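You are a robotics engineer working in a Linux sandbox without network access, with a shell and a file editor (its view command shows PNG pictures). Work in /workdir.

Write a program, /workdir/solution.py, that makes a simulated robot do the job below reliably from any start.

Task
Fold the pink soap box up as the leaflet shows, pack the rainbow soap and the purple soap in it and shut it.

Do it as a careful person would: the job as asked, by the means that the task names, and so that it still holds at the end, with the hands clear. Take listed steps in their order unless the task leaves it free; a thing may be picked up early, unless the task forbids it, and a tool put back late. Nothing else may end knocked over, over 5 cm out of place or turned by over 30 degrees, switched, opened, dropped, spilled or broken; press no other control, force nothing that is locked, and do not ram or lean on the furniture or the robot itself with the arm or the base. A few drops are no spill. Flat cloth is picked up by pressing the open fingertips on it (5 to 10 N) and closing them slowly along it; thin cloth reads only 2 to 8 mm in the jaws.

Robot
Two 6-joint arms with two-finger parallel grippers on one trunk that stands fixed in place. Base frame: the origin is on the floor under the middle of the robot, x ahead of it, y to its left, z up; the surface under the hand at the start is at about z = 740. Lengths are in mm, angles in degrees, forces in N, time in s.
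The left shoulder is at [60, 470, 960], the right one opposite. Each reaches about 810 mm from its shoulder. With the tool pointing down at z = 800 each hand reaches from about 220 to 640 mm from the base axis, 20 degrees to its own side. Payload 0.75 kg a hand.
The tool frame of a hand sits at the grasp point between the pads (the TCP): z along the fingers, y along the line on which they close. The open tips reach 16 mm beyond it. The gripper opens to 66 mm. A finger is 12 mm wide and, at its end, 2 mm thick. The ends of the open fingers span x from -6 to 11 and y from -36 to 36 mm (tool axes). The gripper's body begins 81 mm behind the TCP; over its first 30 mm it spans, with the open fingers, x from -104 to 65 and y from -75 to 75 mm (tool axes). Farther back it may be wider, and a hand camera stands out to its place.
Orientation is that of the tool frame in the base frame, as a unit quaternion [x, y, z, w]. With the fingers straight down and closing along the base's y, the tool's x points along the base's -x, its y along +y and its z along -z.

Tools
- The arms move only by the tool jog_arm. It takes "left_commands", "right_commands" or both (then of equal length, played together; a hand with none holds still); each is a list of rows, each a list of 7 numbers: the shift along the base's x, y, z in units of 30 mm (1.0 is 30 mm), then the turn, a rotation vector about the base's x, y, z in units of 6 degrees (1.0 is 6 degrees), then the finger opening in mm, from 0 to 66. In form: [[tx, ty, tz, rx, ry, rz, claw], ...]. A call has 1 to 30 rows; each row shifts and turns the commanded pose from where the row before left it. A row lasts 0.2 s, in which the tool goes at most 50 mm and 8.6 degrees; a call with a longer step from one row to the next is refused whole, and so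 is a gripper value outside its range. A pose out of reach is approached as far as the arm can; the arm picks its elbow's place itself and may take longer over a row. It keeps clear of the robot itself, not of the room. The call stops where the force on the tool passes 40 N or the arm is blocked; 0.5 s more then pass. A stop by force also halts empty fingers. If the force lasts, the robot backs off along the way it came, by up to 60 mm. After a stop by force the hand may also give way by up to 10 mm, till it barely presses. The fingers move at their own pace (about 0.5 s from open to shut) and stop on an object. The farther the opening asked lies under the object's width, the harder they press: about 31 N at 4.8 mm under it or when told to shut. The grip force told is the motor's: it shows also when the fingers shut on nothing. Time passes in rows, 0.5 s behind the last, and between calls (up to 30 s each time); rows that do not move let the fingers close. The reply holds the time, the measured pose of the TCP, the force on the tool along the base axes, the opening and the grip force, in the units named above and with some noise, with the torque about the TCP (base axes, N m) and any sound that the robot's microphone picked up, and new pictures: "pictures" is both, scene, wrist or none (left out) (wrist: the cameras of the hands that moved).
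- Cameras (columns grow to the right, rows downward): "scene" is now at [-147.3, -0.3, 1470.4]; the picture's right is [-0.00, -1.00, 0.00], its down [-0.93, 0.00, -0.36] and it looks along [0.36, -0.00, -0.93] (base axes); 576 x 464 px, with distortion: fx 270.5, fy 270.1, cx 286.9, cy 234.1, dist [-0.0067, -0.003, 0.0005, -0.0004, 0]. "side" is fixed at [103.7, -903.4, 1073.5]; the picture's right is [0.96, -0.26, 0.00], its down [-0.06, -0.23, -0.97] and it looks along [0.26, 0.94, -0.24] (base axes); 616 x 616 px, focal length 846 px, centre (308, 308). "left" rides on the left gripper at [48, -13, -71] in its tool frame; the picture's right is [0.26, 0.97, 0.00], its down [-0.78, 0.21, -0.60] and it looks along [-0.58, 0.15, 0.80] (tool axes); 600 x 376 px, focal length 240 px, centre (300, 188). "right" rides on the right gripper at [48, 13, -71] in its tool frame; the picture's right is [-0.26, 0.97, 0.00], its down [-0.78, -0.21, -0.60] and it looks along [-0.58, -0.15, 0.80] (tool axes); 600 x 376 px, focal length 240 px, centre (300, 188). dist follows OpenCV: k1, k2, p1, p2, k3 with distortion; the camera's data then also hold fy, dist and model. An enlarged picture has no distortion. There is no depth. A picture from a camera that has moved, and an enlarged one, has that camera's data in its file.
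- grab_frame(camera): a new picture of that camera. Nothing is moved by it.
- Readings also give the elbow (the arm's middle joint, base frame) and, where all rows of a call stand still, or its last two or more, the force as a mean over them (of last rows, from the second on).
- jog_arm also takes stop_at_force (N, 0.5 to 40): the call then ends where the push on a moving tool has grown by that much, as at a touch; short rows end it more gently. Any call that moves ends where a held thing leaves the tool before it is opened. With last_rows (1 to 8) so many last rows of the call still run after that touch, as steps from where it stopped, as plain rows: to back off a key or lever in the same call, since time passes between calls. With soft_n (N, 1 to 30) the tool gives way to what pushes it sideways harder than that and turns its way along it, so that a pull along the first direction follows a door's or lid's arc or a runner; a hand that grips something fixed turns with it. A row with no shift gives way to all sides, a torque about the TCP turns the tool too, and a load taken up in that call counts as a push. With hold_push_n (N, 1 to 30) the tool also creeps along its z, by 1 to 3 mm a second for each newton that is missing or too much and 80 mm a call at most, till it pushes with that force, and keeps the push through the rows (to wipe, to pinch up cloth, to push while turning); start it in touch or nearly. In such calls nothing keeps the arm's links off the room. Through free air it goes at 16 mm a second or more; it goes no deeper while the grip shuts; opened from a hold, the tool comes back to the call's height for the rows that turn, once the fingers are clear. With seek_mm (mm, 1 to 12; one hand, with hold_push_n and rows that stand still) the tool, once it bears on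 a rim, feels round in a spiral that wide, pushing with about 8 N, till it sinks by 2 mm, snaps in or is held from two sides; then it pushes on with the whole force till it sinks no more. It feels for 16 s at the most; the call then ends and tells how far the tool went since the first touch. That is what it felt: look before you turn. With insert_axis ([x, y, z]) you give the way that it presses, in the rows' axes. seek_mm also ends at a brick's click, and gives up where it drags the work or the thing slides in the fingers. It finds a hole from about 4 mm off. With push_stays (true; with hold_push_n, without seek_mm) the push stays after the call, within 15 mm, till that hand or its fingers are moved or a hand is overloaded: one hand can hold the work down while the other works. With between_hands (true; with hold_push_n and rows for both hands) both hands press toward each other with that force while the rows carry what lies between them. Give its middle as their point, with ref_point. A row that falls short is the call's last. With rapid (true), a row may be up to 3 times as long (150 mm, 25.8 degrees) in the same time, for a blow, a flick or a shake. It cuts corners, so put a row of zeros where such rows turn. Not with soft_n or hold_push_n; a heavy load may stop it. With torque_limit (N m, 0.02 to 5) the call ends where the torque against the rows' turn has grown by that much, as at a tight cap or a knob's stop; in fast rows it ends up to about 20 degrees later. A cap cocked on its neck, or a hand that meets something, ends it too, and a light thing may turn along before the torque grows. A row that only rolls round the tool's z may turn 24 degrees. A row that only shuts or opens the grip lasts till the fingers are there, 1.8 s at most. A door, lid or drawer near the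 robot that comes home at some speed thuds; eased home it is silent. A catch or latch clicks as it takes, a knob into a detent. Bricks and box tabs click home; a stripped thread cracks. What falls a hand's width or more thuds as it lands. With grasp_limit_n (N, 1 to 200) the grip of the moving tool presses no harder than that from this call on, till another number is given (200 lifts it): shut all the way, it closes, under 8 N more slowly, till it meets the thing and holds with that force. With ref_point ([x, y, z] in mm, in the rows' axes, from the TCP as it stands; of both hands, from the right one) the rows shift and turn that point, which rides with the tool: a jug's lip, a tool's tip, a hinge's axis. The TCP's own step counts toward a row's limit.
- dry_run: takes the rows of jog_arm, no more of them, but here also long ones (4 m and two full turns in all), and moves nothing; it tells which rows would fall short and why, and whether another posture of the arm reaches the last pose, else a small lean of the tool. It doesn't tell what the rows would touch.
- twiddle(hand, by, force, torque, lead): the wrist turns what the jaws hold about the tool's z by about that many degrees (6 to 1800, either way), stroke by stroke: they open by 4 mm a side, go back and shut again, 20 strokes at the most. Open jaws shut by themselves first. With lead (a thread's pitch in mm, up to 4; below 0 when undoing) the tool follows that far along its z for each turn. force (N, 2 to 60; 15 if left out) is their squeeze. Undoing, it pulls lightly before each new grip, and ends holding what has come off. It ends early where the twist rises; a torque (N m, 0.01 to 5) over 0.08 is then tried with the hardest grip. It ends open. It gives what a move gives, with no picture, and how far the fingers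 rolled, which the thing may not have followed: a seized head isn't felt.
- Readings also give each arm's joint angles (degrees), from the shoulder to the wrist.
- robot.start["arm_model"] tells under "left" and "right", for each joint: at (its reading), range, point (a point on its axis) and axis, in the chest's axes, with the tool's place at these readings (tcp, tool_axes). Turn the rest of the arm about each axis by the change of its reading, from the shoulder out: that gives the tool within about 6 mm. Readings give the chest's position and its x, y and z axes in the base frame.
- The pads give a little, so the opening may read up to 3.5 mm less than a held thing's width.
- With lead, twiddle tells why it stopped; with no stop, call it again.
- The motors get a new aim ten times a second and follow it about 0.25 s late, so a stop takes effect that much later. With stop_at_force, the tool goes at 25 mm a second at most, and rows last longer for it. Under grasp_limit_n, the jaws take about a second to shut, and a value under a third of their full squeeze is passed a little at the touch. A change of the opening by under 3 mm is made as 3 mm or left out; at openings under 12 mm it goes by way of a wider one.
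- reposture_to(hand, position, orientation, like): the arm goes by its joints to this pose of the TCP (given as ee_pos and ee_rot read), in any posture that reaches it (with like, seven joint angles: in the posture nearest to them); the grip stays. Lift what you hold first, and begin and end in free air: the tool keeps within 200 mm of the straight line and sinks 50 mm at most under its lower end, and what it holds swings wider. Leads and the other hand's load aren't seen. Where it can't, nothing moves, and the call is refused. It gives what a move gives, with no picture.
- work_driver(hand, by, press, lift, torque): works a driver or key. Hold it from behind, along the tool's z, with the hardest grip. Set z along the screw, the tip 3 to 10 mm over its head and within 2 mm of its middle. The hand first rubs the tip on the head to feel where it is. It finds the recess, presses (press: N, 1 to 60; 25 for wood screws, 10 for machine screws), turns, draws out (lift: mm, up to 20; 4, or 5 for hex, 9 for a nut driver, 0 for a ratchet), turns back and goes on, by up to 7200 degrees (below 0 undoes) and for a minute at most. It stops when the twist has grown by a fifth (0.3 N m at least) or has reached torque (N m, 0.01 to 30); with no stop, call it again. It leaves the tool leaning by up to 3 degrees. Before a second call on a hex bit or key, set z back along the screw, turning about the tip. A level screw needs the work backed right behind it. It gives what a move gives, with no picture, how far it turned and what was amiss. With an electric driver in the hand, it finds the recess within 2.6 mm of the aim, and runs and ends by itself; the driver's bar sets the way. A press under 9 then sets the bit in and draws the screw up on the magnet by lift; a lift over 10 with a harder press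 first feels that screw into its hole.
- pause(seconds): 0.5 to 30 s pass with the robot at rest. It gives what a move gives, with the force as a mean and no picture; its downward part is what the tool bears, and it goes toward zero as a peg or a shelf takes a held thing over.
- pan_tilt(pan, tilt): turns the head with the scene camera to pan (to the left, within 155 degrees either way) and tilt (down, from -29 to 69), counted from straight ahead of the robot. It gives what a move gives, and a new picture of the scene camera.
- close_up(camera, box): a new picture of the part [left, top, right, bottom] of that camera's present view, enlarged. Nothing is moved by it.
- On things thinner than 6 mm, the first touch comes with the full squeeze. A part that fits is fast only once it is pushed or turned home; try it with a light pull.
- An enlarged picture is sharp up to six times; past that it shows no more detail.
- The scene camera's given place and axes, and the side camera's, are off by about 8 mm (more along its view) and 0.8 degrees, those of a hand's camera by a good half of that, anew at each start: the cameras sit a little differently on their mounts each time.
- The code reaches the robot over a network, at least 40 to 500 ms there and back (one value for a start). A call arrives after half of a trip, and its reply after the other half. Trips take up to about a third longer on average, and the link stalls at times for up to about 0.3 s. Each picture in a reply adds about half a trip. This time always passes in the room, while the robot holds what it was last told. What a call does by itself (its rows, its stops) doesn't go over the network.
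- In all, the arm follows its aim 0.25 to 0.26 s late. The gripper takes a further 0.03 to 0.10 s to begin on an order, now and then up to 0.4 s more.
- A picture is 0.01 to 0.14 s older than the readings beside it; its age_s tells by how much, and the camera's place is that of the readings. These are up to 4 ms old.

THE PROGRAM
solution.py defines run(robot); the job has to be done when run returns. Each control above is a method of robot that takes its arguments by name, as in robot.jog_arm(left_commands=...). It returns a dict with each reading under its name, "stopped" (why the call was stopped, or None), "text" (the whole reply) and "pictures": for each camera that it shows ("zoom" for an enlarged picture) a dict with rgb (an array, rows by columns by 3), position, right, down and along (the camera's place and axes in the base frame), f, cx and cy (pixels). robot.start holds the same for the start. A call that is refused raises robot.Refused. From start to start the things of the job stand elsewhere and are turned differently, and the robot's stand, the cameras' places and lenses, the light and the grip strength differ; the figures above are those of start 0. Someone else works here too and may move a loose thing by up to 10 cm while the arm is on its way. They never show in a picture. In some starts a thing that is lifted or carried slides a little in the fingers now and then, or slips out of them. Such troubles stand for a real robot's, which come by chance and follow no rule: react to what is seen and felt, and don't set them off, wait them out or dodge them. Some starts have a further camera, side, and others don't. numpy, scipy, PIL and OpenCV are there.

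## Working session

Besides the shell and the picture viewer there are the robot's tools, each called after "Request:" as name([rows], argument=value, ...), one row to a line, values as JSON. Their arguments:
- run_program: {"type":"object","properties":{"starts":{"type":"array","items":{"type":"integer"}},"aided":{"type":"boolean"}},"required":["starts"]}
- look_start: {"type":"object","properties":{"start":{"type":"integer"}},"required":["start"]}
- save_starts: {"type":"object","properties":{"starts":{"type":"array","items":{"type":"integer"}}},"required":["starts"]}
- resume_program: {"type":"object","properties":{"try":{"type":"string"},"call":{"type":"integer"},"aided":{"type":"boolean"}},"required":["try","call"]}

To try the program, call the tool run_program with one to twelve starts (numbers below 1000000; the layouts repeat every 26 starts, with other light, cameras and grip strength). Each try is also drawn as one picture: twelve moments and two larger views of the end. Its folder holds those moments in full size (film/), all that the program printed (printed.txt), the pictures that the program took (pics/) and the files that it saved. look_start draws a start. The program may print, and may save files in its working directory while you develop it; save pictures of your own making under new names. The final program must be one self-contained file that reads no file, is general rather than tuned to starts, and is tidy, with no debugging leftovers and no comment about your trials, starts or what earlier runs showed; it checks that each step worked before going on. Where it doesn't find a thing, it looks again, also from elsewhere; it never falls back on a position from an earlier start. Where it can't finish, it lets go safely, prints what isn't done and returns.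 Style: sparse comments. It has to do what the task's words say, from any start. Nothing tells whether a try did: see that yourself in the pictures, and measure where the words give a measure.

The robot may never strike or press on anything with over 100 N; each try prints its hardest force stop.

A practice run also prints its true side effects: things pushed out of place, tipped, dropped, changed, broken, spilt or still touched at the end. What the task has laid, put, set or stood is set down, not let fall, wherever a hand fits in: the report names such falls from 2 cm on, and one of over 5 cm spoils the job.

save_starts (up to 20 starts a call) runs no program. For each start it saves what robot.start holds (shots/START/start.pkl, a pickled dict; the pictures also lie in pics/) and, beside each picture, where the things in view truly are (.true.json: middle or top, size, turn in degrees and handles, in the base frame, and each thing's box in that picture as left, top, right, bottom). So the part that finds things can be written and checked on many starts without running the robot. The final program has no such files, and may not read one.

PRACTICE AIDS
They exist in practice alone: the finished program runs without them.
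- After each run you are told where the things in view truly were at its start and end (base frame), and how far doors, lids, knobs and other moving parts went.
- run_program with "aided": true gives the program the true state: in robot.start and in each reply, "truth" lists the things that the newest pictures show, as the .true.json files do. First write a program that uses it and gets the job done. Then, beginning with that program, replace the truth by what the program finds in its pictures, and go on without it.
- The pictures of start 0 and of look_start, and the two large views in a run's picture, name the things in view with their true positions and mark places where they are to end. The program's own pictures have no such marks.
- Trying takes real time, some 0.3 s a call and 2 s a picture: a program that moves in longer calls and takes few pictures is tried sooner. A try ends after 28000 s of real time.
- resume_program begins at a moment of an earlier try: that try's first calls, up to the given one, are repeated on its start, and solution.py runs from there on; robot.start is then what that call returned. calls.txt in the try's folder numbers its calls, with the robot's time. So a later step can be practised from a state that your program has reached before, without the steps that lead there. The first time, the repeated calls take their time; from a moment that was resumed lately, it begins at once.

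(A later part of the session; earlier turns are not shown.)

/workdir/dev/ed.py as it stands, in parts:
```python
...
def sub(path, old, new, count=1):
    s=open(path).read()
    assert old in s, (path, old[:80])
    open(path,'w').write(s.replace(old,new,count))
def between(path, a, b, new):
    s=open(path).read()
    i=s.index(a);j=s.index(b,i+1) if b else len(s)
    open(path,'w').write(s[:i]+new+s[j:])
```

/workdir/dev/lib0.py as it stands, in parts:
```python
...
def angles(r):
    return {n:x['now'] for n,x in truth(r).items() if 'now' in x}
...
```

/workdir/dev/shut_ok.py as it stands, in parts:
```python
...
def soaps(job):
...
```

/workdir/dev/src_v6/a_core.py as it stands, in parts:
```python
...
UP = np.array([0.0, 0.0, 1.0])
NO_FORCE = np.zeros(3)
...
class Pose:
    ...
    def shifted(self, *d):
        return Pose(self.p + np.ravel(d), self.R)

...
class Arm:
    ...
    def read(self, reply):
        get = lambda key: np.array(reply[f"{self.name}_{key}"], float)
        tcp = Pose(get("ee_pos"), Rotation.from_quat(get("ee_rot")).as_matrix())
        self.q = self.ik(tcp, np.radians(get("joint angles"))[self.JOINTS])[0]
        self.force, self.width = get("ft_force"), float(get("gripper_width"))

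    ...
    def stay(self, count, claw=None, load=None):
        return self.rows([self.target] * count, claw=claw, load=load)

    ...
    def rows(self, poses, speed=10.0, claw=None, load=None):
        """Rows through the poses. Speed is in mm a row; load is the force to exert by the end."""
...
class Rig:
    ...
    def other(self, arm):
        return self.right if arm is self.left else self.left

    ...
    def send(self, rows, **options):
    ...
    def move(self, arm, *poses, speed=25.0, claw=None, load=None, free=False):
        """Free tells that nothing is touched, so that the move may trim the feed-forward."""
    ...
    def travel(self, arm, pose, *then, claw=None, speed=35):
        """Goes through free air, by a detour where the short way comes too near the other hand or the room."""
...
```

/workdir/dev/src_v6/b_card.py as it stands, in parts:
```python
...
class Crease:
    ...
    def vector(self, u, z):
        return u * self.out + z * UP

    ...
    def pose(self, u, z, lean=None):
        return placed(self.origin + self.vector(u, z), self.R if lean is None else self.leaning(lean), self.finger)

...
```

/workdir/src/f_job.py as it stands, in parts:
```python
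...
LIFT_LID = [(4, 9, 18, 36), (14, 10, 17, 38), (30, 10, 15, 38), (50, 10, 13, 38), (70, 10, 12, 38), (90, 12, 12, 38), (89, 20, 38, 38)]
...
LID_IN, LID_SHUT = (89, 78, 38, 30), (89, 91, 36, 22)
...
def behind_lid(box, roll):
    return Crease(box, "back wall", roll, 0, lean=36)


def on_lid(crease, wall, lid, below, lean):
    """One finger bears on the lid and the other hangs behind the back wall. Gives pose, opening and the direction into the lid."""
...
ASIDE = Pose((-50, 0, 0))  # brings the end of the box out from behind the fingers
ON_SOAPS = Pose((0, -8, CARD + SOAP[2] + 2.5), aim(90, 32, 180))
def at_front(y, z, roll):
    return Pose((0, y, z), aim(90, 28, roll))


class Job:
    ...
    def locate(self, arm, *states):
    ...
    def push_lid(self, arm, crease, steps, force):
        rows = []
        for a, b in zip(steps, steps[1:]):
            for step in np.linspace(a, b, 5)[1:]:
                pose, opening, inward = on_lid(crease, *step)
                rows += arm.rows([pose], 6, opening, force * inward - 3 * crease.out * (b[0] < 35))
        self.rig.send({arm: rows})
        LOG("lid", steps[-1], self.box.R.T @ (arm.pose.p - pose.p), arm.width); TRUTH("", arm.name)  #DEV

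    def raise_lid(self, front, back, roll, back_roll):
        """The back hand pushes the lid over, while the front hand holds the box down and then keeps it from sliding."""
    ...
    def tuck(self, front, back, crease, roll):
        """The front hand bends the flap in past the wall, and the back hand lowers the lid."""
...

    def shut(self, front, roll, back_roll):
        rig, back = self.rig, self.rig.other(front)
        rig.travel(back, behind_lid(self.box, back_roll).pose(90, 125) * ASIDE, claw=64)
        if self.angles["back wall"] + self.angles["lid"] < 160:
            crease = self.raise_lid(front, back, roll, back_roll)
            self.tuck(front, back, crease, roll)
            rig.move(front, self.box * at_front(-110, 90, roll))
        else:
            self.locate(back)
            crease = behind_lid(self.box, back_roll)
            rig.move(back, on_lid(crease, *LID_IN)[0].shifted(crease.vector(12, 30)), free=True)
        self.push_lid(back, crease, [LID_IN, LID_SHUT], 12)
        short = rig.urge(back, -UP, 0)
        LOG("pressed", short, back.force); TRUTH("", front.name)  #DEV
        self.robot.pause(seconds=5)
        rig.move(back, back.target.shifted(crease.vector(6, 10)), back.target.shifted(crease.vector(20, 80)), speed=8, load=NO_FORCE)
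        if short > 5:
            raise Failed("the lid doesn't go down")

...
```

```bash
cd /workdir && cat src/e_plan.py; cat dev/shut3.py; cat dev/harness.py; cat dev/build.py; cat src/g_run.py
```

```text
HOLD_FORCE = -26 * UP
HOLDS = [aim(*angles) for angles in product(range(0, 360, 30), (12, 22, 29, 36), (180, 90, -90, 0))]
DRAG_FORCE = -10 * UP
DRAG_SPOTS = (-104, -62), (104, -62), (-92, 140), (92, 140)


def excess(value, good, worst):
    return np.maximum((value - good) / (worst - good), 0) ** 2


def holding(spot, R):
    return Pose(vec(*spot, CARD + 5 * abs(R[2, 0])), R)


class Part:
    """A piece of work. Each way of doing it is a list of (pose, opening, force) in the box's frame."""

    def __init__(self, ways, spots=(), by_helper=False):
        self.ways, self.spots, self.by_helper = ways, list(spots), by_helper


class Stage:
    """Parts that are done with the box in one place, the helper holding it down at one of their spots."""

    def __init__(self, name, parts, result, perform, states=({},), workers=("left", "right")):
        self.name, self.parts, self.result, self.perform, self.workers = name, parts, result, perform, workers
        self.states = states  # what a failure may leave
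        self.crowding = None


class Drag:
    """Closed hands press on the flat blank and draw it along. It takes two to turn it."""

    def __init__(self, arms, spots, lean):
        self.arms, self.spots, self.turns = arms, spots, len(arms) > 1
        self.axes = [aim(-80, 8, -90) if arm.name == "left" else aim(62, lean, 90) for arm in arms]
        self.label = spots, lean  #DEV

    def poses(self, box, height=0):
        return [Pose(box((*spot, CARD + height)), R) for spot, R in zip(self.spots, self.axes)]


class Grip:
    """One hand has a side wall by its faces."""

    def __init__(self, arm, name, angle, flip, lean):
        panel = PANELS[name]
        pose = Pose(panel.crease + (panel.length - 15) * panel.out, np.c_[flip * panel.axis, flip * UP, -panel.out])
        self.arm, self.turns = arm, True
        self.pose = panel_frames(ORIGIN, {name: angle})[name] * pose * Pose((0, 0, 0), turn((0, 1, 0), lean))
        self.label = arm.name, name, flip, lean  #DEV


class Planner:
    """Finds where on the table a stage is easy for both arms, and how to slide the box there.

    Boxes are rows of x, y, yaw. Each term of a cost is 1 at its limit.
    """

    AXES = np.arange(260, 501, 20), np.arange(-100, 381, 20), np.arange(-180, 180, 10)
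    REGRIP, PER_MM = 0.12, 0.0003

    def __init__(self, rig):
        self.rig = rig
        self.grid = None

    @staticmethod
    def world(boxes, points):
        return np.c_[boxes[:, :2], np.full(len(boxes), TABLE)][:, None] + points @ yawed(-boxes[:, 2])

    def effort(self, arm, p, R, opening, force, limit):
        q, moment = arm.postures(p, R)
        out = p - arm.points[1]
        radius = np.hypot(out[:, 0], out[:, 1])
        moment += (radius * force[..., 2] - out[:, 2] * (force * out)[:, :2].sum(1) / radius) / 1000
        pushes = np.abs(force[..., :2]).max(initial=0) > 5
        terms = np.array([excess(q[:, 1], 52, 67), excess(q[:, 2], 60, 24), excess(np.abs(q[:, 3]), 100, 150),
                          excess(q[:, 4], 40, 15), excess(q[:, 4], 108, 120), excess(np.abs(q[:, 5]), 135, 163),
                          excess(moment, 9.5, 13), excess(radius, *((390, 310) if pushes else (330, 230))),
                          excess(self.rig.room.overhang(p), -20, 0) * (p[:, 2] < TABLE + 10)])
        cost = np.where(terms.max(0) <= limit, terms.sum(0), np.inf)
        alive = np.isfinite(cost)
        hand = p[alive, None] + hand_points(opening, 999) @ R[alive].swapaxes(1, 2)
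        # The robot keeps its commanded pose off the platform, and that lies about 1 mm a newton beyond the real one.
        commanded = hand + np.broadcast_to(force, p.shape)[alive, None] - (6, 0, 10)
        gap = np.minimum(self.rig.room.clearance(hand), self.rig.room.to_platform(commanded)).min(1)
        cost[alive] += np.where(excess(gap, 25, 7) <= limit, excess(gap, 25, 7), np.inf)
        return cost, q[:, 5]

    def hardest(self, arm, boxes, keys, limit):
        """The cost of the worst pose of a way, whose roll must not pass the wrist's stop."""
        cost, roll = np.zeros(len(boxes)), np.full(len(boxes), np.nan)
        for pose, opening, force in keys:
            alive = np.isfinite(cost)
            R = yawed(boxes[alive, 2])
            own, now = self.effort(arm, self.world(boxes[alive], pose.p[None])[:, 0], R @ pose.R, round(opening), R @ force, limit)
            cost[alive] = np.where(np.abs(now - roll[alive]) > 150, np.inf, np.maximum(cost[alive], own))
            roll[alive] = now
        return cost

    def room_for(self, boxes, angles, limit):
        gap = self.rig.room.clearance(self.world(boxes, card_points(angles)[::3])).min(1)
        overhang = self.rig.room.overhang(self.world(boxes, PANELS["floor"].rim[::4])).max(1)
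        terms = np.array([excess(gap, 35, 8), excess(overhang, -10, 40)])
        return np.where(terms.max(0) <= limit, terms.sum(0), np.inf) / 2

    @staticmethod
    def crowding(part, states):
        """How near the holding hand comes to the working one and to raised card, by way, hold and spot."""
        if not part.spots:
            return np.zeros((len(part.ways), len(HOLDS), 1))
        card = np.concatenate([card_points(angles) for angles in states])
        hands = np.array([[holding(spot, R)(hand_points(0, 16)) for spot in part.spots] for R in HOLDS])
        gap = lambda points, most: cKDTree(points).query(hands, distance_upper_bound=most)[0].min(-1).clip(0, most)
        swept = [np.concatenate([pose(hand_points(round(opening))) for pose, opening, _ in keys]) for keys in part.ways.values()]
        cost = np.array([excess(gap(points, 25), 25, 11) for points in swept]) + excess(gap(card[card[:, 2] > 8], 14), 14, 4)
        return np.where(cost <= 1, cost / 2 + np.linalg.norm(np.subtract(part.spots, part.spots[0]), axis=1) / 600, np.inf)

    def assess(self, stage, boxes, angles, limit=1.0):
        """The stage's cost for each box; for the first box also the worker, and the way and the hold of each part."""
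        states = angles, {**angles, **stage.result}
        if stage.crowding is None:
            stage.crowding = [self.crowding(part, states) for part in stage.parts]
        base = np.max([self.room_for(boxes, state, limit) for state in states], 0)
        best, choice = np.full(len(boxes), np.inf), None
        held = any(part.spots for part in stage.parts)
        holds = [h for h in range(len(HOLDS)) if all(np.isfinite(c[:, h]).any() for c in stage.crowding)] if held else [0]
        wrist = lambda pose: pose((0, 0, -215))
        for worker in (arm for arm in self.rig.arms if arm.name in stage.workers):
            helper, cells, tables = self.rig.other(worker), np.flatnonzero(np.isfinite(base)), []
            for part in stage.parts:
                tables.append(np.array([self.hardest(helper if part.by_helper else worker, boxes[cells], keys, limit)
                                        for keys in part.ways.values()]))
                alive = np.isfinite(tables[-1]).any(0)
                cells, tables = cells[alive], [table[:, alive] for table in tables]
            outward = worker.sign * yawed(boxes[cells, 2])[:, 1]

            @lru_cache
            def holding_down(spot, h):
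                return self.hardest(helper, boxes[cells], [(holding(spot, HOLDS[h]), 0, HOLD_FORCE)], limit)

            for h in holds if len(cells) else []:
                total, ways = base[cells], []
                for part, table, crowding in zip(stage.parts, tables, stage.crowding):
                    table, chosen = table + crowding[:, h].min(1, keepdims=True), []
                    for k, (way, keys) in enumerate(part.ways.items()):
                        spot = part.spots[crowding[k, h].argmin()] if part.spots else None
                        hold = spot and holding(spot, HOLDS[h])
                        if hold and np.isfinite(table[k]).any():
                            apart = (np.array([wrist(key[0]) - wrist(hold) for key in keys]) @ outward.T).min(0)
                            table[k] += excess(apart, 130, 60) + 0.6 * holding_down(spot, h) / len(stage.parts) ** 0.5
                        chosen.append((way, hold))
                    total = total + table.min(0) / len(stage.parts) ** 0.5
                    ways.append(chosen[table[:, 0].argmin()])
                if cells[0] == 0 and total[0] < best[0]:
                    choice = worker, ways
                best[cells] = np.minimum(best[cells], total)
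        return best, choice

    def handles(self, angles):
        walls = [name for name in ("left side", "right side") if angles.get(name, 0) > 60]
        if walls:
            return [Grip(arm, name, angles[name], flip, lean)
                    for arm, name, flip, lean in product(self.rig.arms, walls, (1, -1), (-25, 0, 25))]
        return ([Drag(self.rig.arms, spots, lean) for spots in permutations(DRAG_SPOTS, 2) for lean in (20, 32)]
                + [Drag([arm], [spot], 20) for arm in self.rig.arms for spot in ((0, 0), (0, 130))])

    def handling(self, handle, boxes, limit):
        if isinstance(handle, Grip):
            return self.hardest(handle.arm, boxes, [(handle.pose, 26, NO_FORCE), (handle.pose.shifted(0, 0, 45), 26, NO_FORCE)], limit)
        tips = self.world(boxes, np.array([(*spot, CARD) for spot in handle.spots]))
        cost = excess(tips[:, 0, 1] - tips[:, -1, 1], 130, 70) * handle.turns
        cost[cost > limit] = np.inf
        for k, (arm, R) in enumerate(zip(handle.arms, handle.axes)):
            alive = np.isfinite(cost)
            cost[alive] += self.effort(arm, tips[alive, k], np.tile(R, (alive.sum(), 1, 1)), 0, DRAG_FORCE, limit)[0]
        return cost

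    @staticmethod
    def apart(a, b):
        d = a - b
        return np.sqrt(d[..., 0] ** 2 + d[..., 1] ** 2 + (2 * wrap(d[..., 2])) ** 2)

    def ways_from(self, here, angles):
        """Shortest paths through a layer of the grid for each handle; the last layer is the box let go."""
        handles, count = self.handles(angles), len(self.grid)
        room = self.room_for(self.grid, angles, 1.0)
        free, ids = np.flatnonzero(np.isfinite(room)), np.arange(count).reshape(*map(len, self.AXES))
        steps = np.concatenate([np.c_[ids.ravel(), np.roll(ids, shift, (0, 1, 2)).ravel()]
                                for shift in product((-1, 0, 1), repeat=3) if any(shift)])
        lengths = self.apart(self.grid[steps[:, 0]], self.grid[steps[:, 1]])
        steps, lengths = steps[lengths < 40], lengths[lengths < 40]
        first, straight = self.apart(self.grid, here), self.grid[steps[:, 0], 2] == self.grid[steps[:, 1], 2]
        ahead = np.abs(wrap(self.grid[:, 2] - here[2])) <= 5
        let_go, source, edges = len(handles) * count, (len(handles) + 1) * count, []
        for k, handle in enumerate(handles):
            cost = np.full(count, np.inf)
            cost[free] = room[free] + self.handling(handle, self.grid[free], 1.0)
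            cells = np.flatnonzero(np.isfinite(cost))
            weight = self.PER_MM * lengths * (1 + 2 * cost[steps].sum(1))
            usable = np.isfinite(weight) & (straight | handle.turns)
            near, far = cells[(first[cells] < 45) & (ahead[cells] | handle.turns)], cells[first[cells] > 16]
            grip = self.REGRIP + self.handling(handle, here[None], 1.3)[0] / 4 + 3 * self.PER_MM * first[near]
            edges += [np.c_[steps[usable] + k * count, weight[usable]],
                      np.c_[cells + let_go, cells + k * count, self.REGRIP + cost[cells] / 4],
                      np.c_[far + k * count, far + let_go, 1e-6 + cost[far] / 8],
                      np.c_[np.full(len(near), source), near + k * count, grip][np.isfinite(grip)]]
        start, end, weight = np.concatenate(edges).T
        graph = sparse.csr_matrix((weight, (start.astype(int), end.astype(int))), (source + 1,) * 2)
        distance, previous = dijkstra(graph, indices=source, return_predecessors=True)

        def first_leg(cell):
            nodes = [let_go + cell]
            while previous[nodes[-1]] != source:
                nodes.append(previous[nodes[-1]])
            nodes = np.array(nodes[::-1])
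            path = np.r_[[here], self.grid[nodes[:np.argmax(nodes >= let_go)] % count]]
            path[:, 2] = here[2] + np.r_[0, np.cumsum(wrap(np.diff(path[:, 2])))]
            for _ in range(2):
                path[1:-1] = (path[:-2] + 2 * path[1:-1] + path[2:]) / 4
            return handles[nodes[0] // count], [flat_pose(*row) for row in path]

        return distance[let_go:source], first_leg

    def plan(self, stages, box, angles, patience):
        """The stage to do next, with either how to do it here or the next slide of the box."""
        here = vec(*box.p[:2], box.yaw)
        cost, choice, stage = min(((cost[0], choice, stage) for stage in stages
                                   for cost, choice in [self.assess(stage, here[None], angles, 1.3)]), key=lambda x: x[0])
        if cost > patience + self.REGRIP:
            self.grid = np.array(list(product(*self.AXES))) + (0, 0, (here[2] + 5) % 10 - 5)
            distance, first_leg = self.ways_from(here, angles)
            totals, there = min(((self.assess(other, self.grid, angles)[0] + distance, other) for other in stages), key=lambda x: x[0].min())
            cell = totals.argmin()
            LOG("plan", there.name, "here", cost, "there", self.grid[cell], totals[cell] - distance[cell], distance[cell])  #DEV
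            if totals[cell] + patience < cost:
                return there, None, first_leg(cell)
        if choice is None:
            raise Failed(f"there is no place within reach for the {stage.name}")
        LOG("do", stage.name, here, cost, choice[0].name, [(w, h and (*h.p[:2], heading_of(h.R[:, 2]), np.degrees(np.arccos(-h.R[2, 2])), round(h.R[2, 0], 1))) for w, h in choice[1]])  #DEV
        return stage, choice, None
STRICT=True
def experiment(job):
    for a in job.rig.arms:
        a.read(PX.start); a.give_in(); a.guess_command(); a.claw=a.width
    job.packed=set(SOAP_PLACES)
    TWEAK(job)
    try:
        job.shut(job.rig.right,90,-90)
        PX.pause(seconds=5)
    finally:
        TRUTH("final","left"); LOG({short(n):v for n,v in SEEN.items() if isinstance(n,str)})
def TWEAK(job): pass
def TWEAK(job):
    whole=job.push_lid
    job.push_lid=lambda arm,crease,steps,force:[whole(arm,crease,[a,b],force) for a,b in zip(steps,steps[1:])]


import pickle, base64, traceback, time
np.set_printoptions(precision=1, suppress=True, linewidth=200)
VERBOSE, STRICT, SEEN, CAMS, PX = True, False, {}, {}, None
class Proxy:
    def __init__(s, robot, n):
        s._r, s.n, s.start, s.Refused, s.truth, s.t, s.aided = robot, n, robot.start, robot.Refused, {}, 0, 'truth' in robot.start
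        s.note(robot.start)
    def note(s, r):
        t = r.get('truth'); t = t['things'] if isinstance(t, dict) else t
        s.t = r.get('t', s.t)
        if t and r.get('pictures'): s.truth = {x['name'].replace('pink soap box ', ''): x for x in t}
    def __getattr__(s, name):
        def call(**k):
            s.n += 1
            r = getattr(s._r, name)(**k); s.note(r); s.last = r
            if name == 'jog_arm':
                L = [l[:200] for l in r['text'].split('\n') if not l.startswith(('left','right','t:','chest','head'))]
                if any(w in l for l in L for w in ('short', 'itself', 'reach', 'clear', 'heard')): LOG('TEXT', L[:3])
            return r
        return call
def fmt(a):
    if isinstance(a, (float, np.floating)): return f'{a:.2f}' if 0 < abs(a) < 1 else f'{a:.1f}' if abs(a) < 100 else f'{a:.0f}'
    if isinstance(a, (list, tuple)): return '[' + ' '.join(map(fmt, a)) + ']'
    if isinstance(a, dict): return '{' + ' '.join(f'{k}:{fmt(v)}' for k, v in a.items()) + '}'
    return str(a)
def LOG(*a):
    with open('log.txt', 'a') as f: f.write(f'#{PX.n} ' + ' '.join(map(fmt, a)) + '\n')
def MORE(*a):
    with open('log.txt', 'rb+') as f: f.seek(-1, 2); f.write((' | ' + ' '.join(map(fmt, a)) + '\n').encode())
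def short(n): return ''.join(w[0] for w in n.split()).upper() if n not in ('lid',) else 'LID'
def TRUTH(tag='', cam=None, box=None):
    if not PX.aided or (cam and not VERBOSE): return
    if cam: PX.grab_frame(camera=cam)
    T = PX.truth; b = T.get('pink soap box')
    new = {n: x['now'] for n, x in T.items() if abs(x.get('now', 0) - SEEN.get(n, 0)) > 0.9}
    SEEN.update(new); out = [{short(n): v for n, v in new.items()}] if new else []
    if b:
        now = vec(*b['centre'][:2], b['yaw'], b['tilt'])
        if box: out += ['err', vec(*(box.p[:2] - now[:2]), wrap(box.yaw - now[2]))]
        if np.abs(now - SEEN.get(0, 0)).max() > 1.5: out += ['at', now]; SEEN[0] = now
    (LOG if tag else MORE)(tag, *out)
def SOAPLOG(name, pose):
    t = PX.truth.get(name)
    if PX.aided and t and pose: MORE('err', pose.p - vec(*t['centre'][:2], t['centre'][2] + 12), (pose.yaw - t['yaw'] + 45) % 90 - 45)
def KEEP(view, box, angles):
    im = np.ascontiguousarray(view.rgb[..., ::-1]); to = view.pose.inv()
    for name, face in faces(view, panel_frames(box, angles)).items():
        rim = (to * face)(PANELS[name].rim); rim = rim[rim[:, 2] > 15]
        if len(rim) > 2: cv2.polylines(im, [np.round(view.pixels(rim) * 16).astype(np.int32)], True, (0, 255, 0), 1, cv2.LINE_AA, 4)
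    cv2.imwrite(f'o{PX.n:04d}.jpg', im)
    pickle.dump((enc(view.pose), enc(box), angles, JOB.rig.grey, enc(JOB.box), JOB.angles, {a.name: (a.pose.p, a.pose.R, a.width) for a in JOB.rig.arms}), open(f'o{PX.n:04d}.pkl', 'wb'))
class Quit(Exception): pass
def GIVE_UP():
    if STRICT: raise Quit
def ZOOM(cam, P, half):
    c = CAMS[cam]; v = View(c); u = v.project(np.array(P, float)); r = v.f * half / v.pose.inv()(P)[2]
    H, W = c['rgb'].shape[:2]; a = H / W; u = np.clip(u, [r, r * a], [W - r, H - r * a])
    return PX.close_up(camera=cam, box=[float(u[0] - r), float(u[1] - r * a), float(u[0] + r), float(u[1] + r * a)])
def enc(o):
    if isinstance(o, Pose): return ('Pose', o.p, o.R)
    if isinstance(o, Room): return ('Room', {k: v.astype(np.float16) for k, v in o.__dict__.items()})
    if isinstance(o, dict): return {k: enc(v) for k, v in o.items()}
    if isinstance(o, list): return [enc(v) for v in o]
    if type(o) is tuple: return ('Tuple', [enc(v) for v in o])
    return o
def dec(o):
    if isinstance(o, tuple) and o[0] == 'Pose': return Pose(o[1], o[2])
    if isinstance(o, tuple) and o[0] == 'Tuple': return tuple(dec(v) for v in o[1])
    if isinstance(o, tuple) and o[0] == 'Room':
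        r = Room.__new__(Room); r.__dict__.update({k: v.astype(float) for k, v in o[1].items()}); return r
    if isinstance(o, dict): return {k: dec(v) for k, v in o.items()}
    if isinstance(o, list): return [dec(v) for v in o]
    return o
def CHECK(name, job):
    import zlib
    rig = job.rig
    cams = {k: {**v, 'rgb': v['rgb'].shape} for k, v in CAMS.items()}
    state = (PX.n, [enc(a.__dict__) for a in rig.arms], enc({k: v for k, v in job.__dict__.items() if k not in ('rig', 'robot', 'planner')}), cams, enc(rig.room), rig.grey, {**SEEN, 't': PX.t})
    open(f'ck_{name}.pkl', 'wb').write(zlib.compress(pickle.dumps(state)))
    LOG('==', name, 't', PX.t, 'real', round(time.time() - T0))
def run(robot):
    global PX, JOB, T0
    import zlib
    T0 = time.time()
    if RESUME:
        far = lambda ck: sum(np.abs(np.radians(robot.start[a['name'] + '_joint angles'])[Arm.JOINTS] - a['q']).sum() for a in ck[1])
        n, arms, state, cams, room, grey, seen = min((pickle.loads(zlib.decompress(base64.b64decode(r))) for r in RESUME), key=lambda ck: far(ck) + abs(ck[-1].get('t', robot.start['t']) - robot.start['t']))
        PX = Proxy(robot, n); rig = Rig.__new__(Rig); rig.robot, rig.room, rig.grey = PX, dec(room), grey; SEEN.update(seen)
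        rig.left, rig.right = rig.arms = [Arm.__new__(Arm), Arm.__new__(Arm)]
        for a, d in zip(rig.arms, arms): a.__dict__.update(dec(d))
        CAMS.update({k: {**v, 'rgb': np.zeros(v['rgb'], np.uint8)} for k, v in cams.items()})
        job = Job.__new__(Job); job.robot, job.rig, job.planner = PX, rig, Planner(rig); job.states, job.in_hand = [{}], None; job.__dict__.update(dec(state))
    else:
        PX = Proxy(robot, 0); job = Job(PX); CAMS.update({k: v for k, v in robot.start['pictures'].items() if k in ('side', 'scene')})
    JOB = job
    try:
        experiment(job)
    except Quit:
        print('QUIT', job.done)
    except Exception:
        LOG(traceback.format_exc()[-900:]); print('EXC', job.done)
    LOG('end t', PX.t, 'real', round(time.time() - T0))
def ang(n, cam='left'):
    if cam: PX.grab_frame(camera=cam)
    return PX.truth.get(n, {}).get('now', -99)
import sys,glob,base64,pickle,os,zlib
src=''.join(open(f).read() for f in sorted(glob.glob('/workdir/src/*.py')))
cks=[open(f,'rb').read() for f in sys.argv[2:]]
open('/workdir/solution.py','w').write(src+open('/workdir/dev/harness.py').read()+open(sys.argv[1]).read()+f'\nRESUME={[base64.b64encode(ck) for ck in cks]!r}\n')
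compile(open('/workdir/solution.py').read(),'s','exec')
for f,ck in zip(sys.argv[2:],cks): print(f,'resume call',pickle.loads(zlib.decompress(ck))[0])


def run(robot):
    job = Job(robot)
    try:
        job.work()
    except Failed as trouble:
        print(f"Not finished: {trouble}. Done so far: {', '.join(job.done) or 'nothing'}.")
    for arm in job.rig.arms:
        with suppress(Failed, robot.Refused):
            job.rig.park(arm)
```

```bash
cd /workdir && ls runs/087_start12 runs/087_start12/film | head -60; cut -c1-220 runs/087_start12/log.txt; sed -n '/def raise_lid/,/def packing_stage/p' dev/src_v6/f_job.py; grep -n "LIFT_LID\|TIP_LID\|TUCK\|LID_" dev/src_v6/f_job.py | head
```

```text
runs/087_start12:
calls.txt
film
film.png
log.txt
o0467.jpg
o0467.pkl
o0470.jpg
o0470.pkl
pics
printed.txt
solution.py

runs/087_start12/film:
00_1054s.png
01_1054s.png
02_1054s.png
03_1110s.png
04_1110s.png
05_1110s.png
06_1110s.png
07_1110s.png
08_1110s.png
09_1137s.png
10_1137s.png
11_1137s.png
#466 LAG right [2.2 1.9 9.6]
#467 locate right [[83 1.00] [79 1.00]] [3.4 1.8] {}  |  {BW:2.8} err [ 5.4 -4.4 -0.2] at [378.  43.  -4.   0.]
#470 locate left [[99 1.00] [100 1.00]] [-1.5  3.5] {}  |  err [ 3.9 -1.  -0.2]
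#473 lid [14 10 17 38] [ 1.5 -5.5  3.2] 27.5 |  {LF:62.1 LID:20.2 BW:8.3}
#475 lid [30 10 15 38] [-0.6 -6.3  2.5] 63.8 |  {LF:60.9 LID:30.0 BW:16.7}
#477 lid [50 10 13 38] [-1.3 -3.3  2.2] 63.8 |  {LID:31.7 BW:34.4}
#479 lid [70 10 12 38] [-1.  -3.3  1.3] 64.1 |  {BW:56.2}
#481 lid [90 12 12 38] [-1.1 -2.6 -1.2] 64.1 |  {LID:30.4 BW:77.8 RBE:88.1 LBE:88.2}
#483 lid [89 20 38 38] [-1.9 -3.3  0.2] 64.1 |  {LID:27.1 BW:86.0 RBE:89.0}
#488 lid [89 34 38 38] [-3.5 -3.6 -1.6] 64.1 |  {LID:19.2 BW:72.9 RBE:87.5} at [373.   0.  -3.   0.]
#490 lid [89 48 38 38] [-2.9 -1.6 -3.1] 64.1 |  {BW:80.4 RBE:88.4}
#492 lid [89 63 38 38] [-2.1 -0.4 -4. ] 64.1 |  {BW:90.2 RBE:89.6 LBE:89.6}
#497 tuck [-57.7  59.6] [-1.8 -2.4 -4.4] |  {BW:82.3 RBE:88.6 LBE:88.6} at [367. -13.   5.   0.]
#499 tuck [-51.5  52.4] [-1.7 -2.6 -4.4] | 
#501 tuck [-44.6  50.4] [-1.6 -2.8 -4.4] | 
#503 tuck [-36.5  48.9] [-1.6 -2.9 -4.5] | 
#505 urged [-33.7  51.7] | 
#507 lid [89 78 38 30] [ -8.    3.3 -14.5] 64.1 |  {LID:17.3 BW:71.0 RBE:87.3 LBE:87.4} at [367. -25.   8.   0.]
#508 sink -14.5 [-33.2  52. ] [-5.7  4.1  1.8] | 
#510 off [ -7.8   2.9 -15. ] | 
#513 lid [89 91 36 22] [ -6.6   6.6 -14.2] 63.8 |  {BW:76.5 LID:18.6}
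#514 pressed -14.2 [-6.9  5.5  3.4] | 
#519 final {LID:17.6 BW:67.2}
#519 {LS:88.0 LBE:87.4 LFE:89.4 RS:88.2 RFE:89.4 RBE:87.3 IW:97.2 WT:81.4 FW:89.2 RLW:101 LLW:101 LF:60.9 BW:67.2 LID:17.6 T:1006}
#519 end t 1137 real 119
    def raise_lid(self, front, back, roll):
        """The back hand pushes the lid over, while the front hand holds the box down and then keeps it from sliding."""
        rig = self.rig
        rig.travel(front, self.box * ON_SOAPS.shifted(0, 0, 60), claw=60)
        self.locate(front)
        box = self.box
        rig.move(front, box * ON_SOAPS.shifted(0, 0, 15), free=True)
        rig.send({front: front.rows([box * ON_SOAPS], 4) + front.stay(4, load=-18 * UP)})
        self.locate(back)
        lid, crease = self.box, behind_lid(self.box)
        rig.move(back, crease.pose(165, 80), crease.pose(158, 14), free=True)
        rig.move(back, crease.pose(145, 5), crease.pose(131, 5), speed=4, load=crease.vector(-1, 0))
        self.push_lid(back, lid, LIFT_LID, 3)
        rig.send({front: front.stay(3, load=NO_FORCE) + front.rows([front.target.shifted(0, 0, 8), Pose(box((0, -60, 55)), front.target.R)], 8)})
        self.box = box
        rig.move(front, box * at_front(-72, 50, roll), box * at_front(-68, 25, roll), speed=10, claw=0, free=True)
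        rig.move(front, box * at_front(-55, 25, roll), speed=4)
        self.push_lid(back, lid, TIP_LID, 6)
        return lid

    def tuck(self, front, back, lid, roll):
        """The front hand bends the flap in past the wall, and the back hand lowers the lid."""
        rig, rearward = self.rig, self.box.R[:, 1]
        at = lambda y, z: self.box * at_front(y, z, roll)
        rig.move(front, at(-66, 28), speed=6)
        for further in (0, 4, 8):
            rig.move(front, at(-67, 66), speed=6, free=True)
            rig.move(front, at(-64, 62), speed=3, free=True)
            rig.send({front: sum((front.rows([at(y + further * (y > -42), z)], 3, load=push * rearward) for y, z, push in TUCK), [])})
            LOG("tuck0", self.box.inv()(front.pose.p), self.box.R.T @ front.force, lid.R.T @ (back.pose.p - back.target.p), lid.R.T @ back.force); TRUTH("", front.name)  #DEV
            rig.urge(front, rearward)
            LOG("tuck", self.box.inv()(front.pose.p), self.box.R.T @ front.force, lid.R.T @ (back.pose.p - back.target.p), lid.R.T @ back.force); TRUTH("", front.name)  #DEV
            self.push_lid(back, lid, [TIP_LID[-1], LID_IN], 7)
            short = rig.urge(back, -UP, 3)
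            LOG("sink", short, self.box.inv()(front.pose.p), self.box.R.T @ front.force, lid.R.T @ (back.pose.p - back.target.p), lid.R.T @ back.force); TRUTH("", front.name)  #DEV
            if short > 4:
                self.push_lid(back, lid, [LID_IN, TIP_LID[-1]], 4)
            rig.move(front, at(-50, 52), at(-66, 52), speed=5, load=NO_FORCE)
            LOG("off", self.box.inv()(front.pose.p), lid.R.T @ (back.pose.p - back.target.p), lid.R.T @ back.force); TRUTH("", front.name)  #DEV
            if short <= 4:
                return
        raise Failed("the flap doesn't go in")

    def shut(self, front, roll):
        rig, back = self.rig, self.rig.other(front)
        rig.travel(back, behind_lid(self.box).pose(100, 125), claw=40)
        if self.angles["back wall"] + self.angles["lid"] < 160:
            lid = self.raise_lid(front, back, roll)
            self.tuck(front, back, lid, roll)
        else:
            rig.travel(front, self.box * at_front(-90, 90, roll), claw=0)
            self.locate(back)
            lid = self.box
            rig.move(back, on_lid(lid, *LID_IN)[0].shifted(0, 0, 25), free=True)
        rig.move(front, *[self.box * at_front(y, 25, roll) for y in (-68, -55)], speed=5)
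        self.push_lid(back, lid, [LID_IN, LID_SHUT], 12, 2)
        short = rig.urge(back, -UP, 0)
        LOG("pressed", short, back.force); TRUTH("", front.name)  #DEV
        self.robot.pause(seconds=5)
        rig.move(front, self.box * at_front(-90, 40, roll), self.box * at_front(-110, 90, roll))
        rig.move(back, back.target.shifted(0, 0, 10), back.target.shifted(0, 0, 80), speed=8, load=NO_FORCE)
        if short > 5:
            raise Failed("the lid doesn't go down")

    def packing_stage(self):
16:LIFT_LID = [(4, 5, 10, 36), (14, 10, 12, 38), (30, 14, 15, 38), (50, 16, 22, 40), (70, 16, 28, 40), (88, 18, 32, 40), (88, 28, 34, 40)]
17:TIP_LID = [(88, 28, 34, 40), (88, 45, 36, 42), (88, 56, 38, 45), (88, 65, 38, 45)]
18:LID_IN, LID_SHUT = (88, 79, 38, 45), (89, 91, 38, 45)
20:TUCK = [(-57, 61, 1), (-52, 57, 4), (-47, 54, 6), (-43, 52, 6), (-39, 51, 6)]
566:        self.push_lid(back, lid, LIFT_LID, 3)
571:        self.push_lid(back, lid, TIP_LID, 6)
582:            rig.send({front: sum((front.rows([at(y + further * (y > -42), z)], 3, load=push * rearward) for y, z, push in TUCK), [])})
586:            self.push_lid(back, lid, [TIP_LID[-1], LID_IN], 7)
590:                self.push_lid(back, lid, [LID_IN, TIP_LID[-1]], 4)
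607:            rig.move(back, on_lid(lid, *LID_IN)[0].shifted(0, 0, 25), free=True)
```

View /workdir/runs/087_start12/film.png

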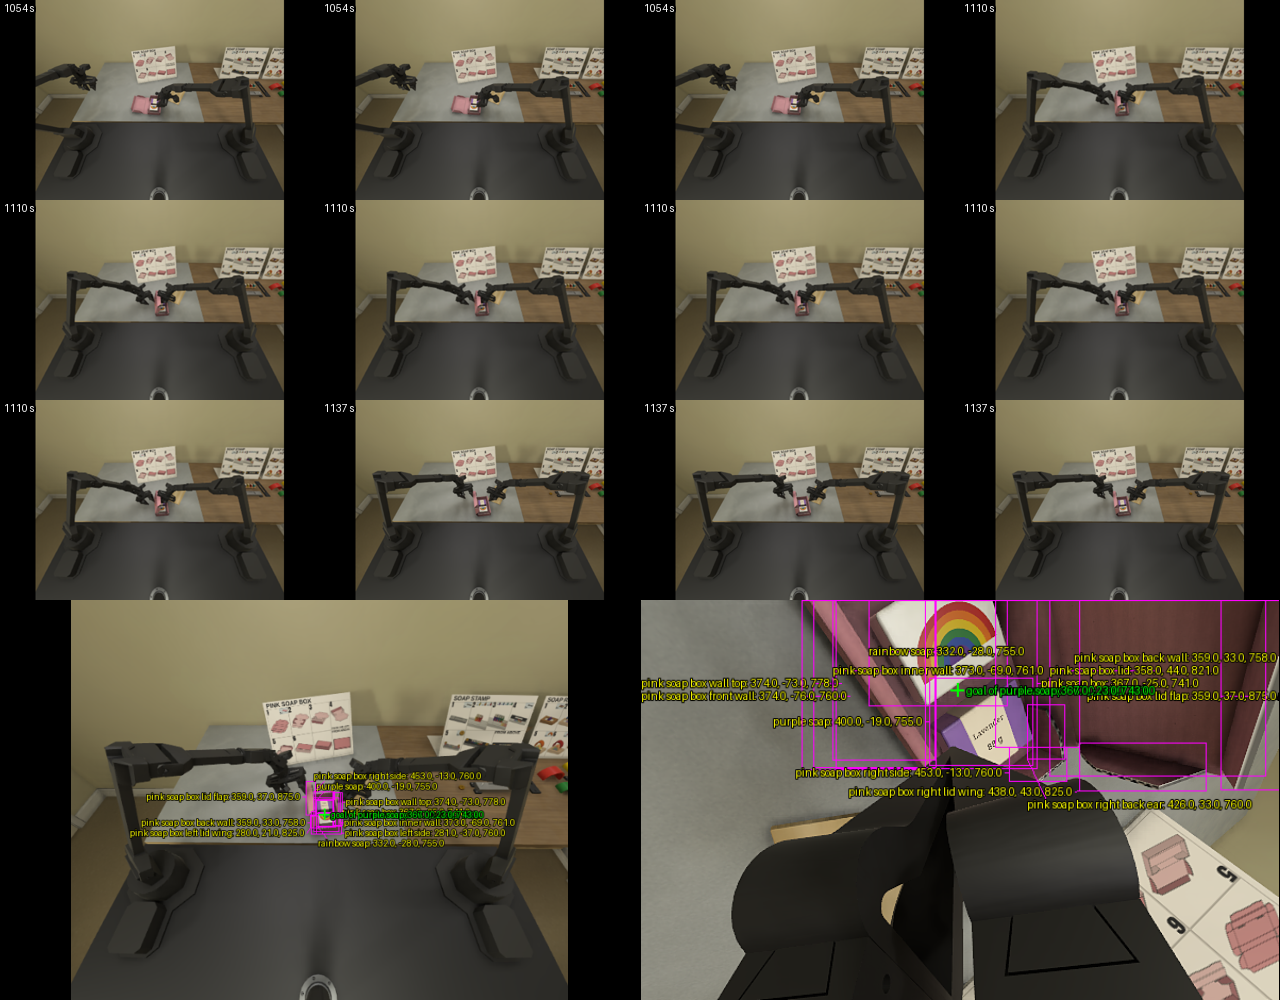

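```bash
cd /workdir && ls runs/087_start12/pics | tr '\n' ' '; cat dev/t15.py; cat dev/mont.py
```

```text
543_right.json 543_right.png 546_right.json 546_right.png 549_left.json 549_left.png 553_left.json 553_left.png 555_left.json 555_left.png 557_left.json 557_left.png 559_left.json 559_left.png 561_left.json 561_left.png 563_left.json 563_left.png 568_left.json 568_left.png 570_left.json 570_left.png 572_left.json 572_left.png 577_right.json 577_right.png 579_right.json 579_right.png 582_right.json 582_right.png 584_right.json 584_right.png 586_right.json 586_right.png 588_left.json 588_left.png 589_right.json 589_right.png 591_right.json 591_right.png 594_left.json 594_left.png 595_right.json 595_right.png 599_left.json 599_left.png exec(open('dev/lib.py').read())
c=behind_lid(ORIGIN,90)
for s in LIFT_LID+TIP_LID[1:]+[LID_IN,LID_SHUT]:
    p,o,i=on_lid(c,*s);print(s,round(o,1),(p((0,o/2,0))-c.origin)[1:],(p((0,-o/2,0))-c.origin)[1:])
job=restore('runs/085_start12/ck_lid_flap.pkl')
st=job.packing_stage();here=vec(*job.box.p[:2],job.box.yaw)
print(here,job.planner.assess(st,here[None],job.angles,1.3))
job.planner.plan([st],job.box,job.angles,-1)
import sys,cv2,numpy as np
def mont(files,cols,scale=1.0,labels=None):
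    ims=[cv2.imread(f) if isinstance(f,str) else f for f in files]
    ims=[cv2.resize(i,None,fx=scale,fy=scale,interpolation=cv2.INTER_AREA if scale<1 else cv2.INTER_CUBIC) for i in ims]
    h=max(i.shape[0] for i in ims);w=max(i.shape[1] for i in ims)
    rows=(len(ims)+cols-1)//cols
    o=np.zeros((rows*h,cols*w,3),np.uint8)
    for k,i in enumerate(ims):
        r,c=divmod(k,cols); o[r*h:r*h+i.shape[0],c*w:c*w+i.shape[1]]=i
        l=labels[k] if labels else (files[k].split('/')[-1][:-4] if isinstance(files[k],str) else str(k))
        cv2.putText(o,l,(c*w+3,r*h+14),0,0.45,(0,255,255),1)
    return o
if __name__=='__main__':
    cv2.imwrite(sys.argv[1],mont(sys.argv[4:],int(sys.argv[2]),float(sys.argv[3])))
```

```bash
cd /workdir && python3 dev/mont.py dev/m.png 2 0.9 runs/087_start12/pics/{561_left,563_left,568_left,572_left,577_right,586_right}.png; python3 dev/t15.py 2>&1 | head -14; sed -n 1,60p runs/087_start12/calls.txt | cut -c1-150 | sed -n 18,36p
```

```text
(4, 9, 18, 36) 0.0 [125.8   4.9] [125.8   4.9]
(14, 10, 17, 38) 28.2 [119.   29.4] [141.2  12. ]
(30, 10, 15, 38) 64.0 [102.2  63. ] [152.6  23.6]
(50, 10, 13, 38) 64.0 [69.9 95.9] [120.3  56.5]
(70, 10, 12, 38) 64.0 [ 29.6 114.6] [80.  75.2]
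(90, 12, 12, 38) 64.0 [-14.1 116.8] [36.4 77.4]
(89, 20, 38, 38) 64.0 [-14.7  89.7] [35.8 50.3]
(89, 34, 38, 38) 64.0 [-27.1  84.1] [23.4 44.7]
(89, 48, 38, 38) 64.0 [-37.8  75.6] [12.7 36.2]
(89, 63, 38, 38) 64.0 [-48.1  65.1] [ 2.3 25.7]
(89, 78, 38, 30) 64.0 [-53.6  51.6] [ 1.8 19.6]
(89, 91, 36, 22) 64.0 [-57.4  39. ] [ 2. 15.]
[380.   36.7  -4.1] (array([0.2]), (<__main__.Arm object at 0x7f9c2f708f50>, [((27, 0, 90), None), (90, None), (-90, None)]))
plan soaps and lid here 0.21 there [360.   60.   -4.1] 0.21 0.15
18 43.8 s jog_arm
19 50.5 s jog_arm
20 51.9 s jog_arm
21 52.1 s grab_frame
22 59.3 s jog_arm
23 62.4 s jog_arm
24 62.6 s grab_frame
25 65.1 s jog_arm
26 69.7 s jog_arm
27 69.9 s grab_frame
28 70.2 s grab_frame
29 73.2 s jog_arm
30 73.4 s grab_frame
31 77.6 s jog_arm
32 77.8 s grab_frame
33 81.2 s jog_arm
34 81.5 s grab_frame
35 84.9 s jog_arm
36 85.1 s grab_frame
```

View /workdir/dev/m.png

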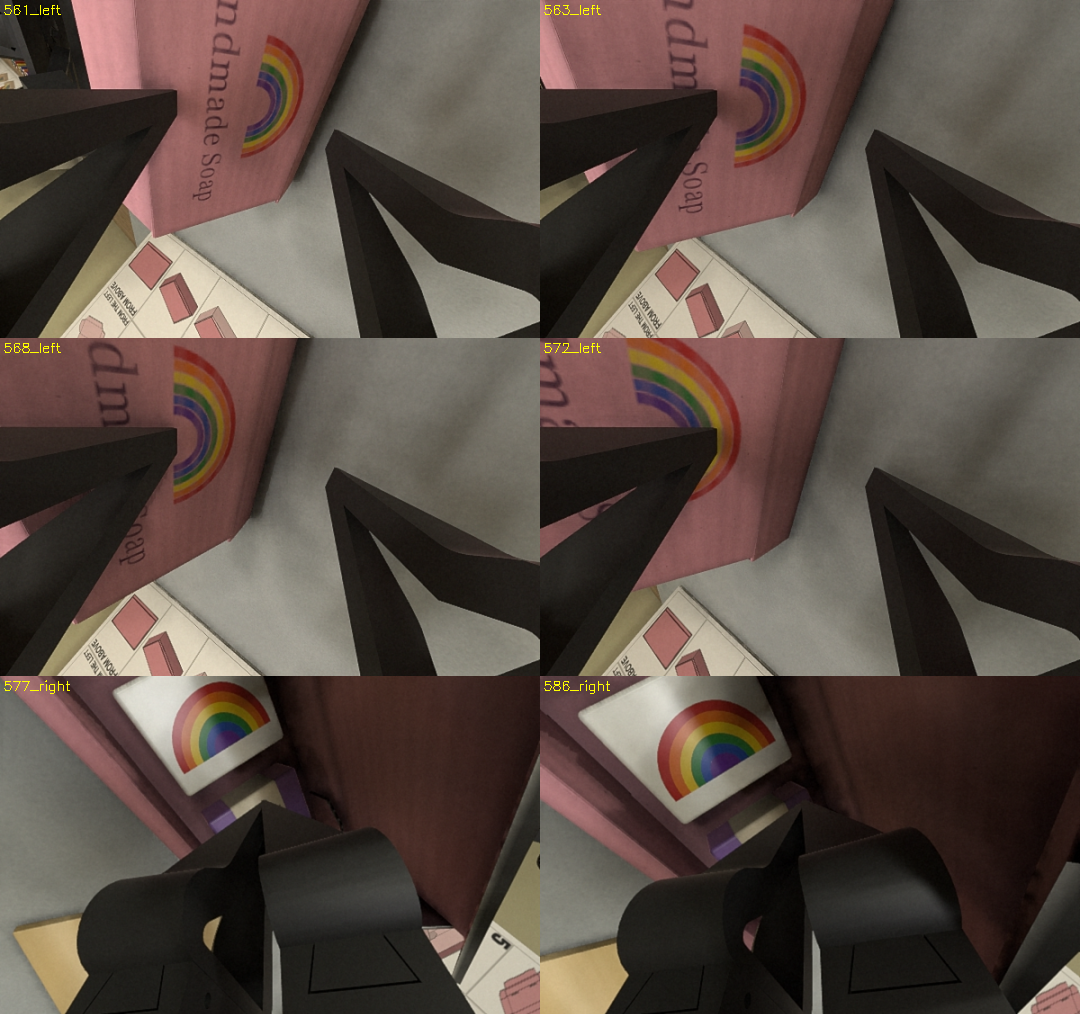

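```bash
cd /workdir && cat > /tmp/e1.py <<'EOF'
exec(open('dev/ed.py').read())
between(F,'LIFT_LID = [','LID_IN, LID_SHUT','''LIFT_LID = [(4, 9, 18, 36), (14, 10, 17, 38), (30, 10, 15, 38), (50, 10, 13, 38), (70, 10, 12, 38), (90, 12, 12, 38), (89, 18, 30, 38)]
TIP_LID = [(44, 14, 38, 38), (66, 14, 38, 38), (89, 20, 38, 38), (89, 34, 38, 38), (89, 48, 38, 38), (89, 63, 38, 38)]
''')
between(F,'    def raise_lid(','    def tuck(','''    def raise_lid(self, front, back, crease):
        """The back hand pushes the lid up until it stays half open, while the front hand holds the box down by the soaps."""
        rig, pressing = self.rig, self.box * ON_SOAPS
        rig.move(front, pressing.shifted(0, 0, 15), free=True)
        rig.send({front: front.rows([pressing], 4) + front.stay(4, load=-18 * UP)})
        rig.move(back, crease.pose(165, 80), crease.pose(158, 14), claw=0, free=True)
        rig.move(back, crease.pose(145, 4), crease.pose(125, 4), speed=4, load=crease.vector(-3, 0))
        self.push_lid(back, crease, LIFT_LID, 3)
        self.robot.pause(seconds=3)
        self.push_lid(back, crease, [LIFT_LID[-1], TIP_LID[0]], 0)
        rig.send({front: front.stay(3, load=NO_FORCE) + front.rows([pressing.shifted(0, 0, 8), pressing.shifted(0, 0, 35)], 8)})

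    def tip_lid(self, front, back, crease, roll):
        """The back hand brings the lid most of the way down, while the front hand keeps the box from sliding."""
        rig = self.rig
        rig.move(front, self.box * at_front(-72, 65, roll), self.box * at_front(-68, 25, roll), speed=12, claw=0, free=True)
        rig.move(front, self.box * at_front(-55, 25, roll), speed=4)
        self.push_lid(back, crease, TIP_LID, 4)

''')
between(F,'    def shut(','        self.push_lid(back, crease, [LID_IN, LID_SHUT]','''    def shut(self, front, roll, back_roll):
        rig, back = self.rig, self.rig.other(front)
        rig.travel(back, behind_lid(self.box, back_roll).pose(90, 125) * ASIDE, claw=64)
        self.locate(back)
        crease, swing = behind_lid(self.box, back_roll), self.angles["back wall"] + self.angles["lid"]
        if swing < 160:
            rig.travel(front, self.box * ON_SOAPS.shifted(0, 0, 60), claw=60)
            self.locate(front)
            if swing < 60:
                self.raise_lid(front, back, crease)
            else:
                rig.move(back, on_lid(crease, *TIP_LID[0])[0], free=True)
            self.tip_lid(front, back, crease, roll)
            self.tuck(front, back, crease, roll)
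            rig.move(front, self.box * at_front(-110, 90, roll))
        else:
            rig.move(back, on_lid(crease, *LID_IN)[0].shifted(crease.vector(12, 30)), free=True)
''')
sub(F,"force * inward - 3 * crease.out * (b[0] < 35))","force * (inward - crease.out * (b[0] < 35)))")
EOF
python3 /tmp/e1.py && python3 dev/build.py dev/shut3.py runs/085_start12/ck_lid_flap.pkl; cat dev/ed.py
```

```text
runs/085_start12/ck_lid_flap.pkl resume call 464
A,B,C,D,E,F=['/workdir/src/'+n+'.py' for n in ('a_core','b_card','c_vision','d_calib','e_plan','f_job')]
def sub(path, old, new, count=1):
    s=open(path).read()
    assert old in s, (path, old[:80])
    open(path,'w').write(s.replace(old,new,count))
def between(path, a, b, new):
    s=open(path).read()
    i=s.index(a);j=s.index(b,i+1) if b else len(s)
    open(path,'w').write(s[:i]+new+s[j:])
```

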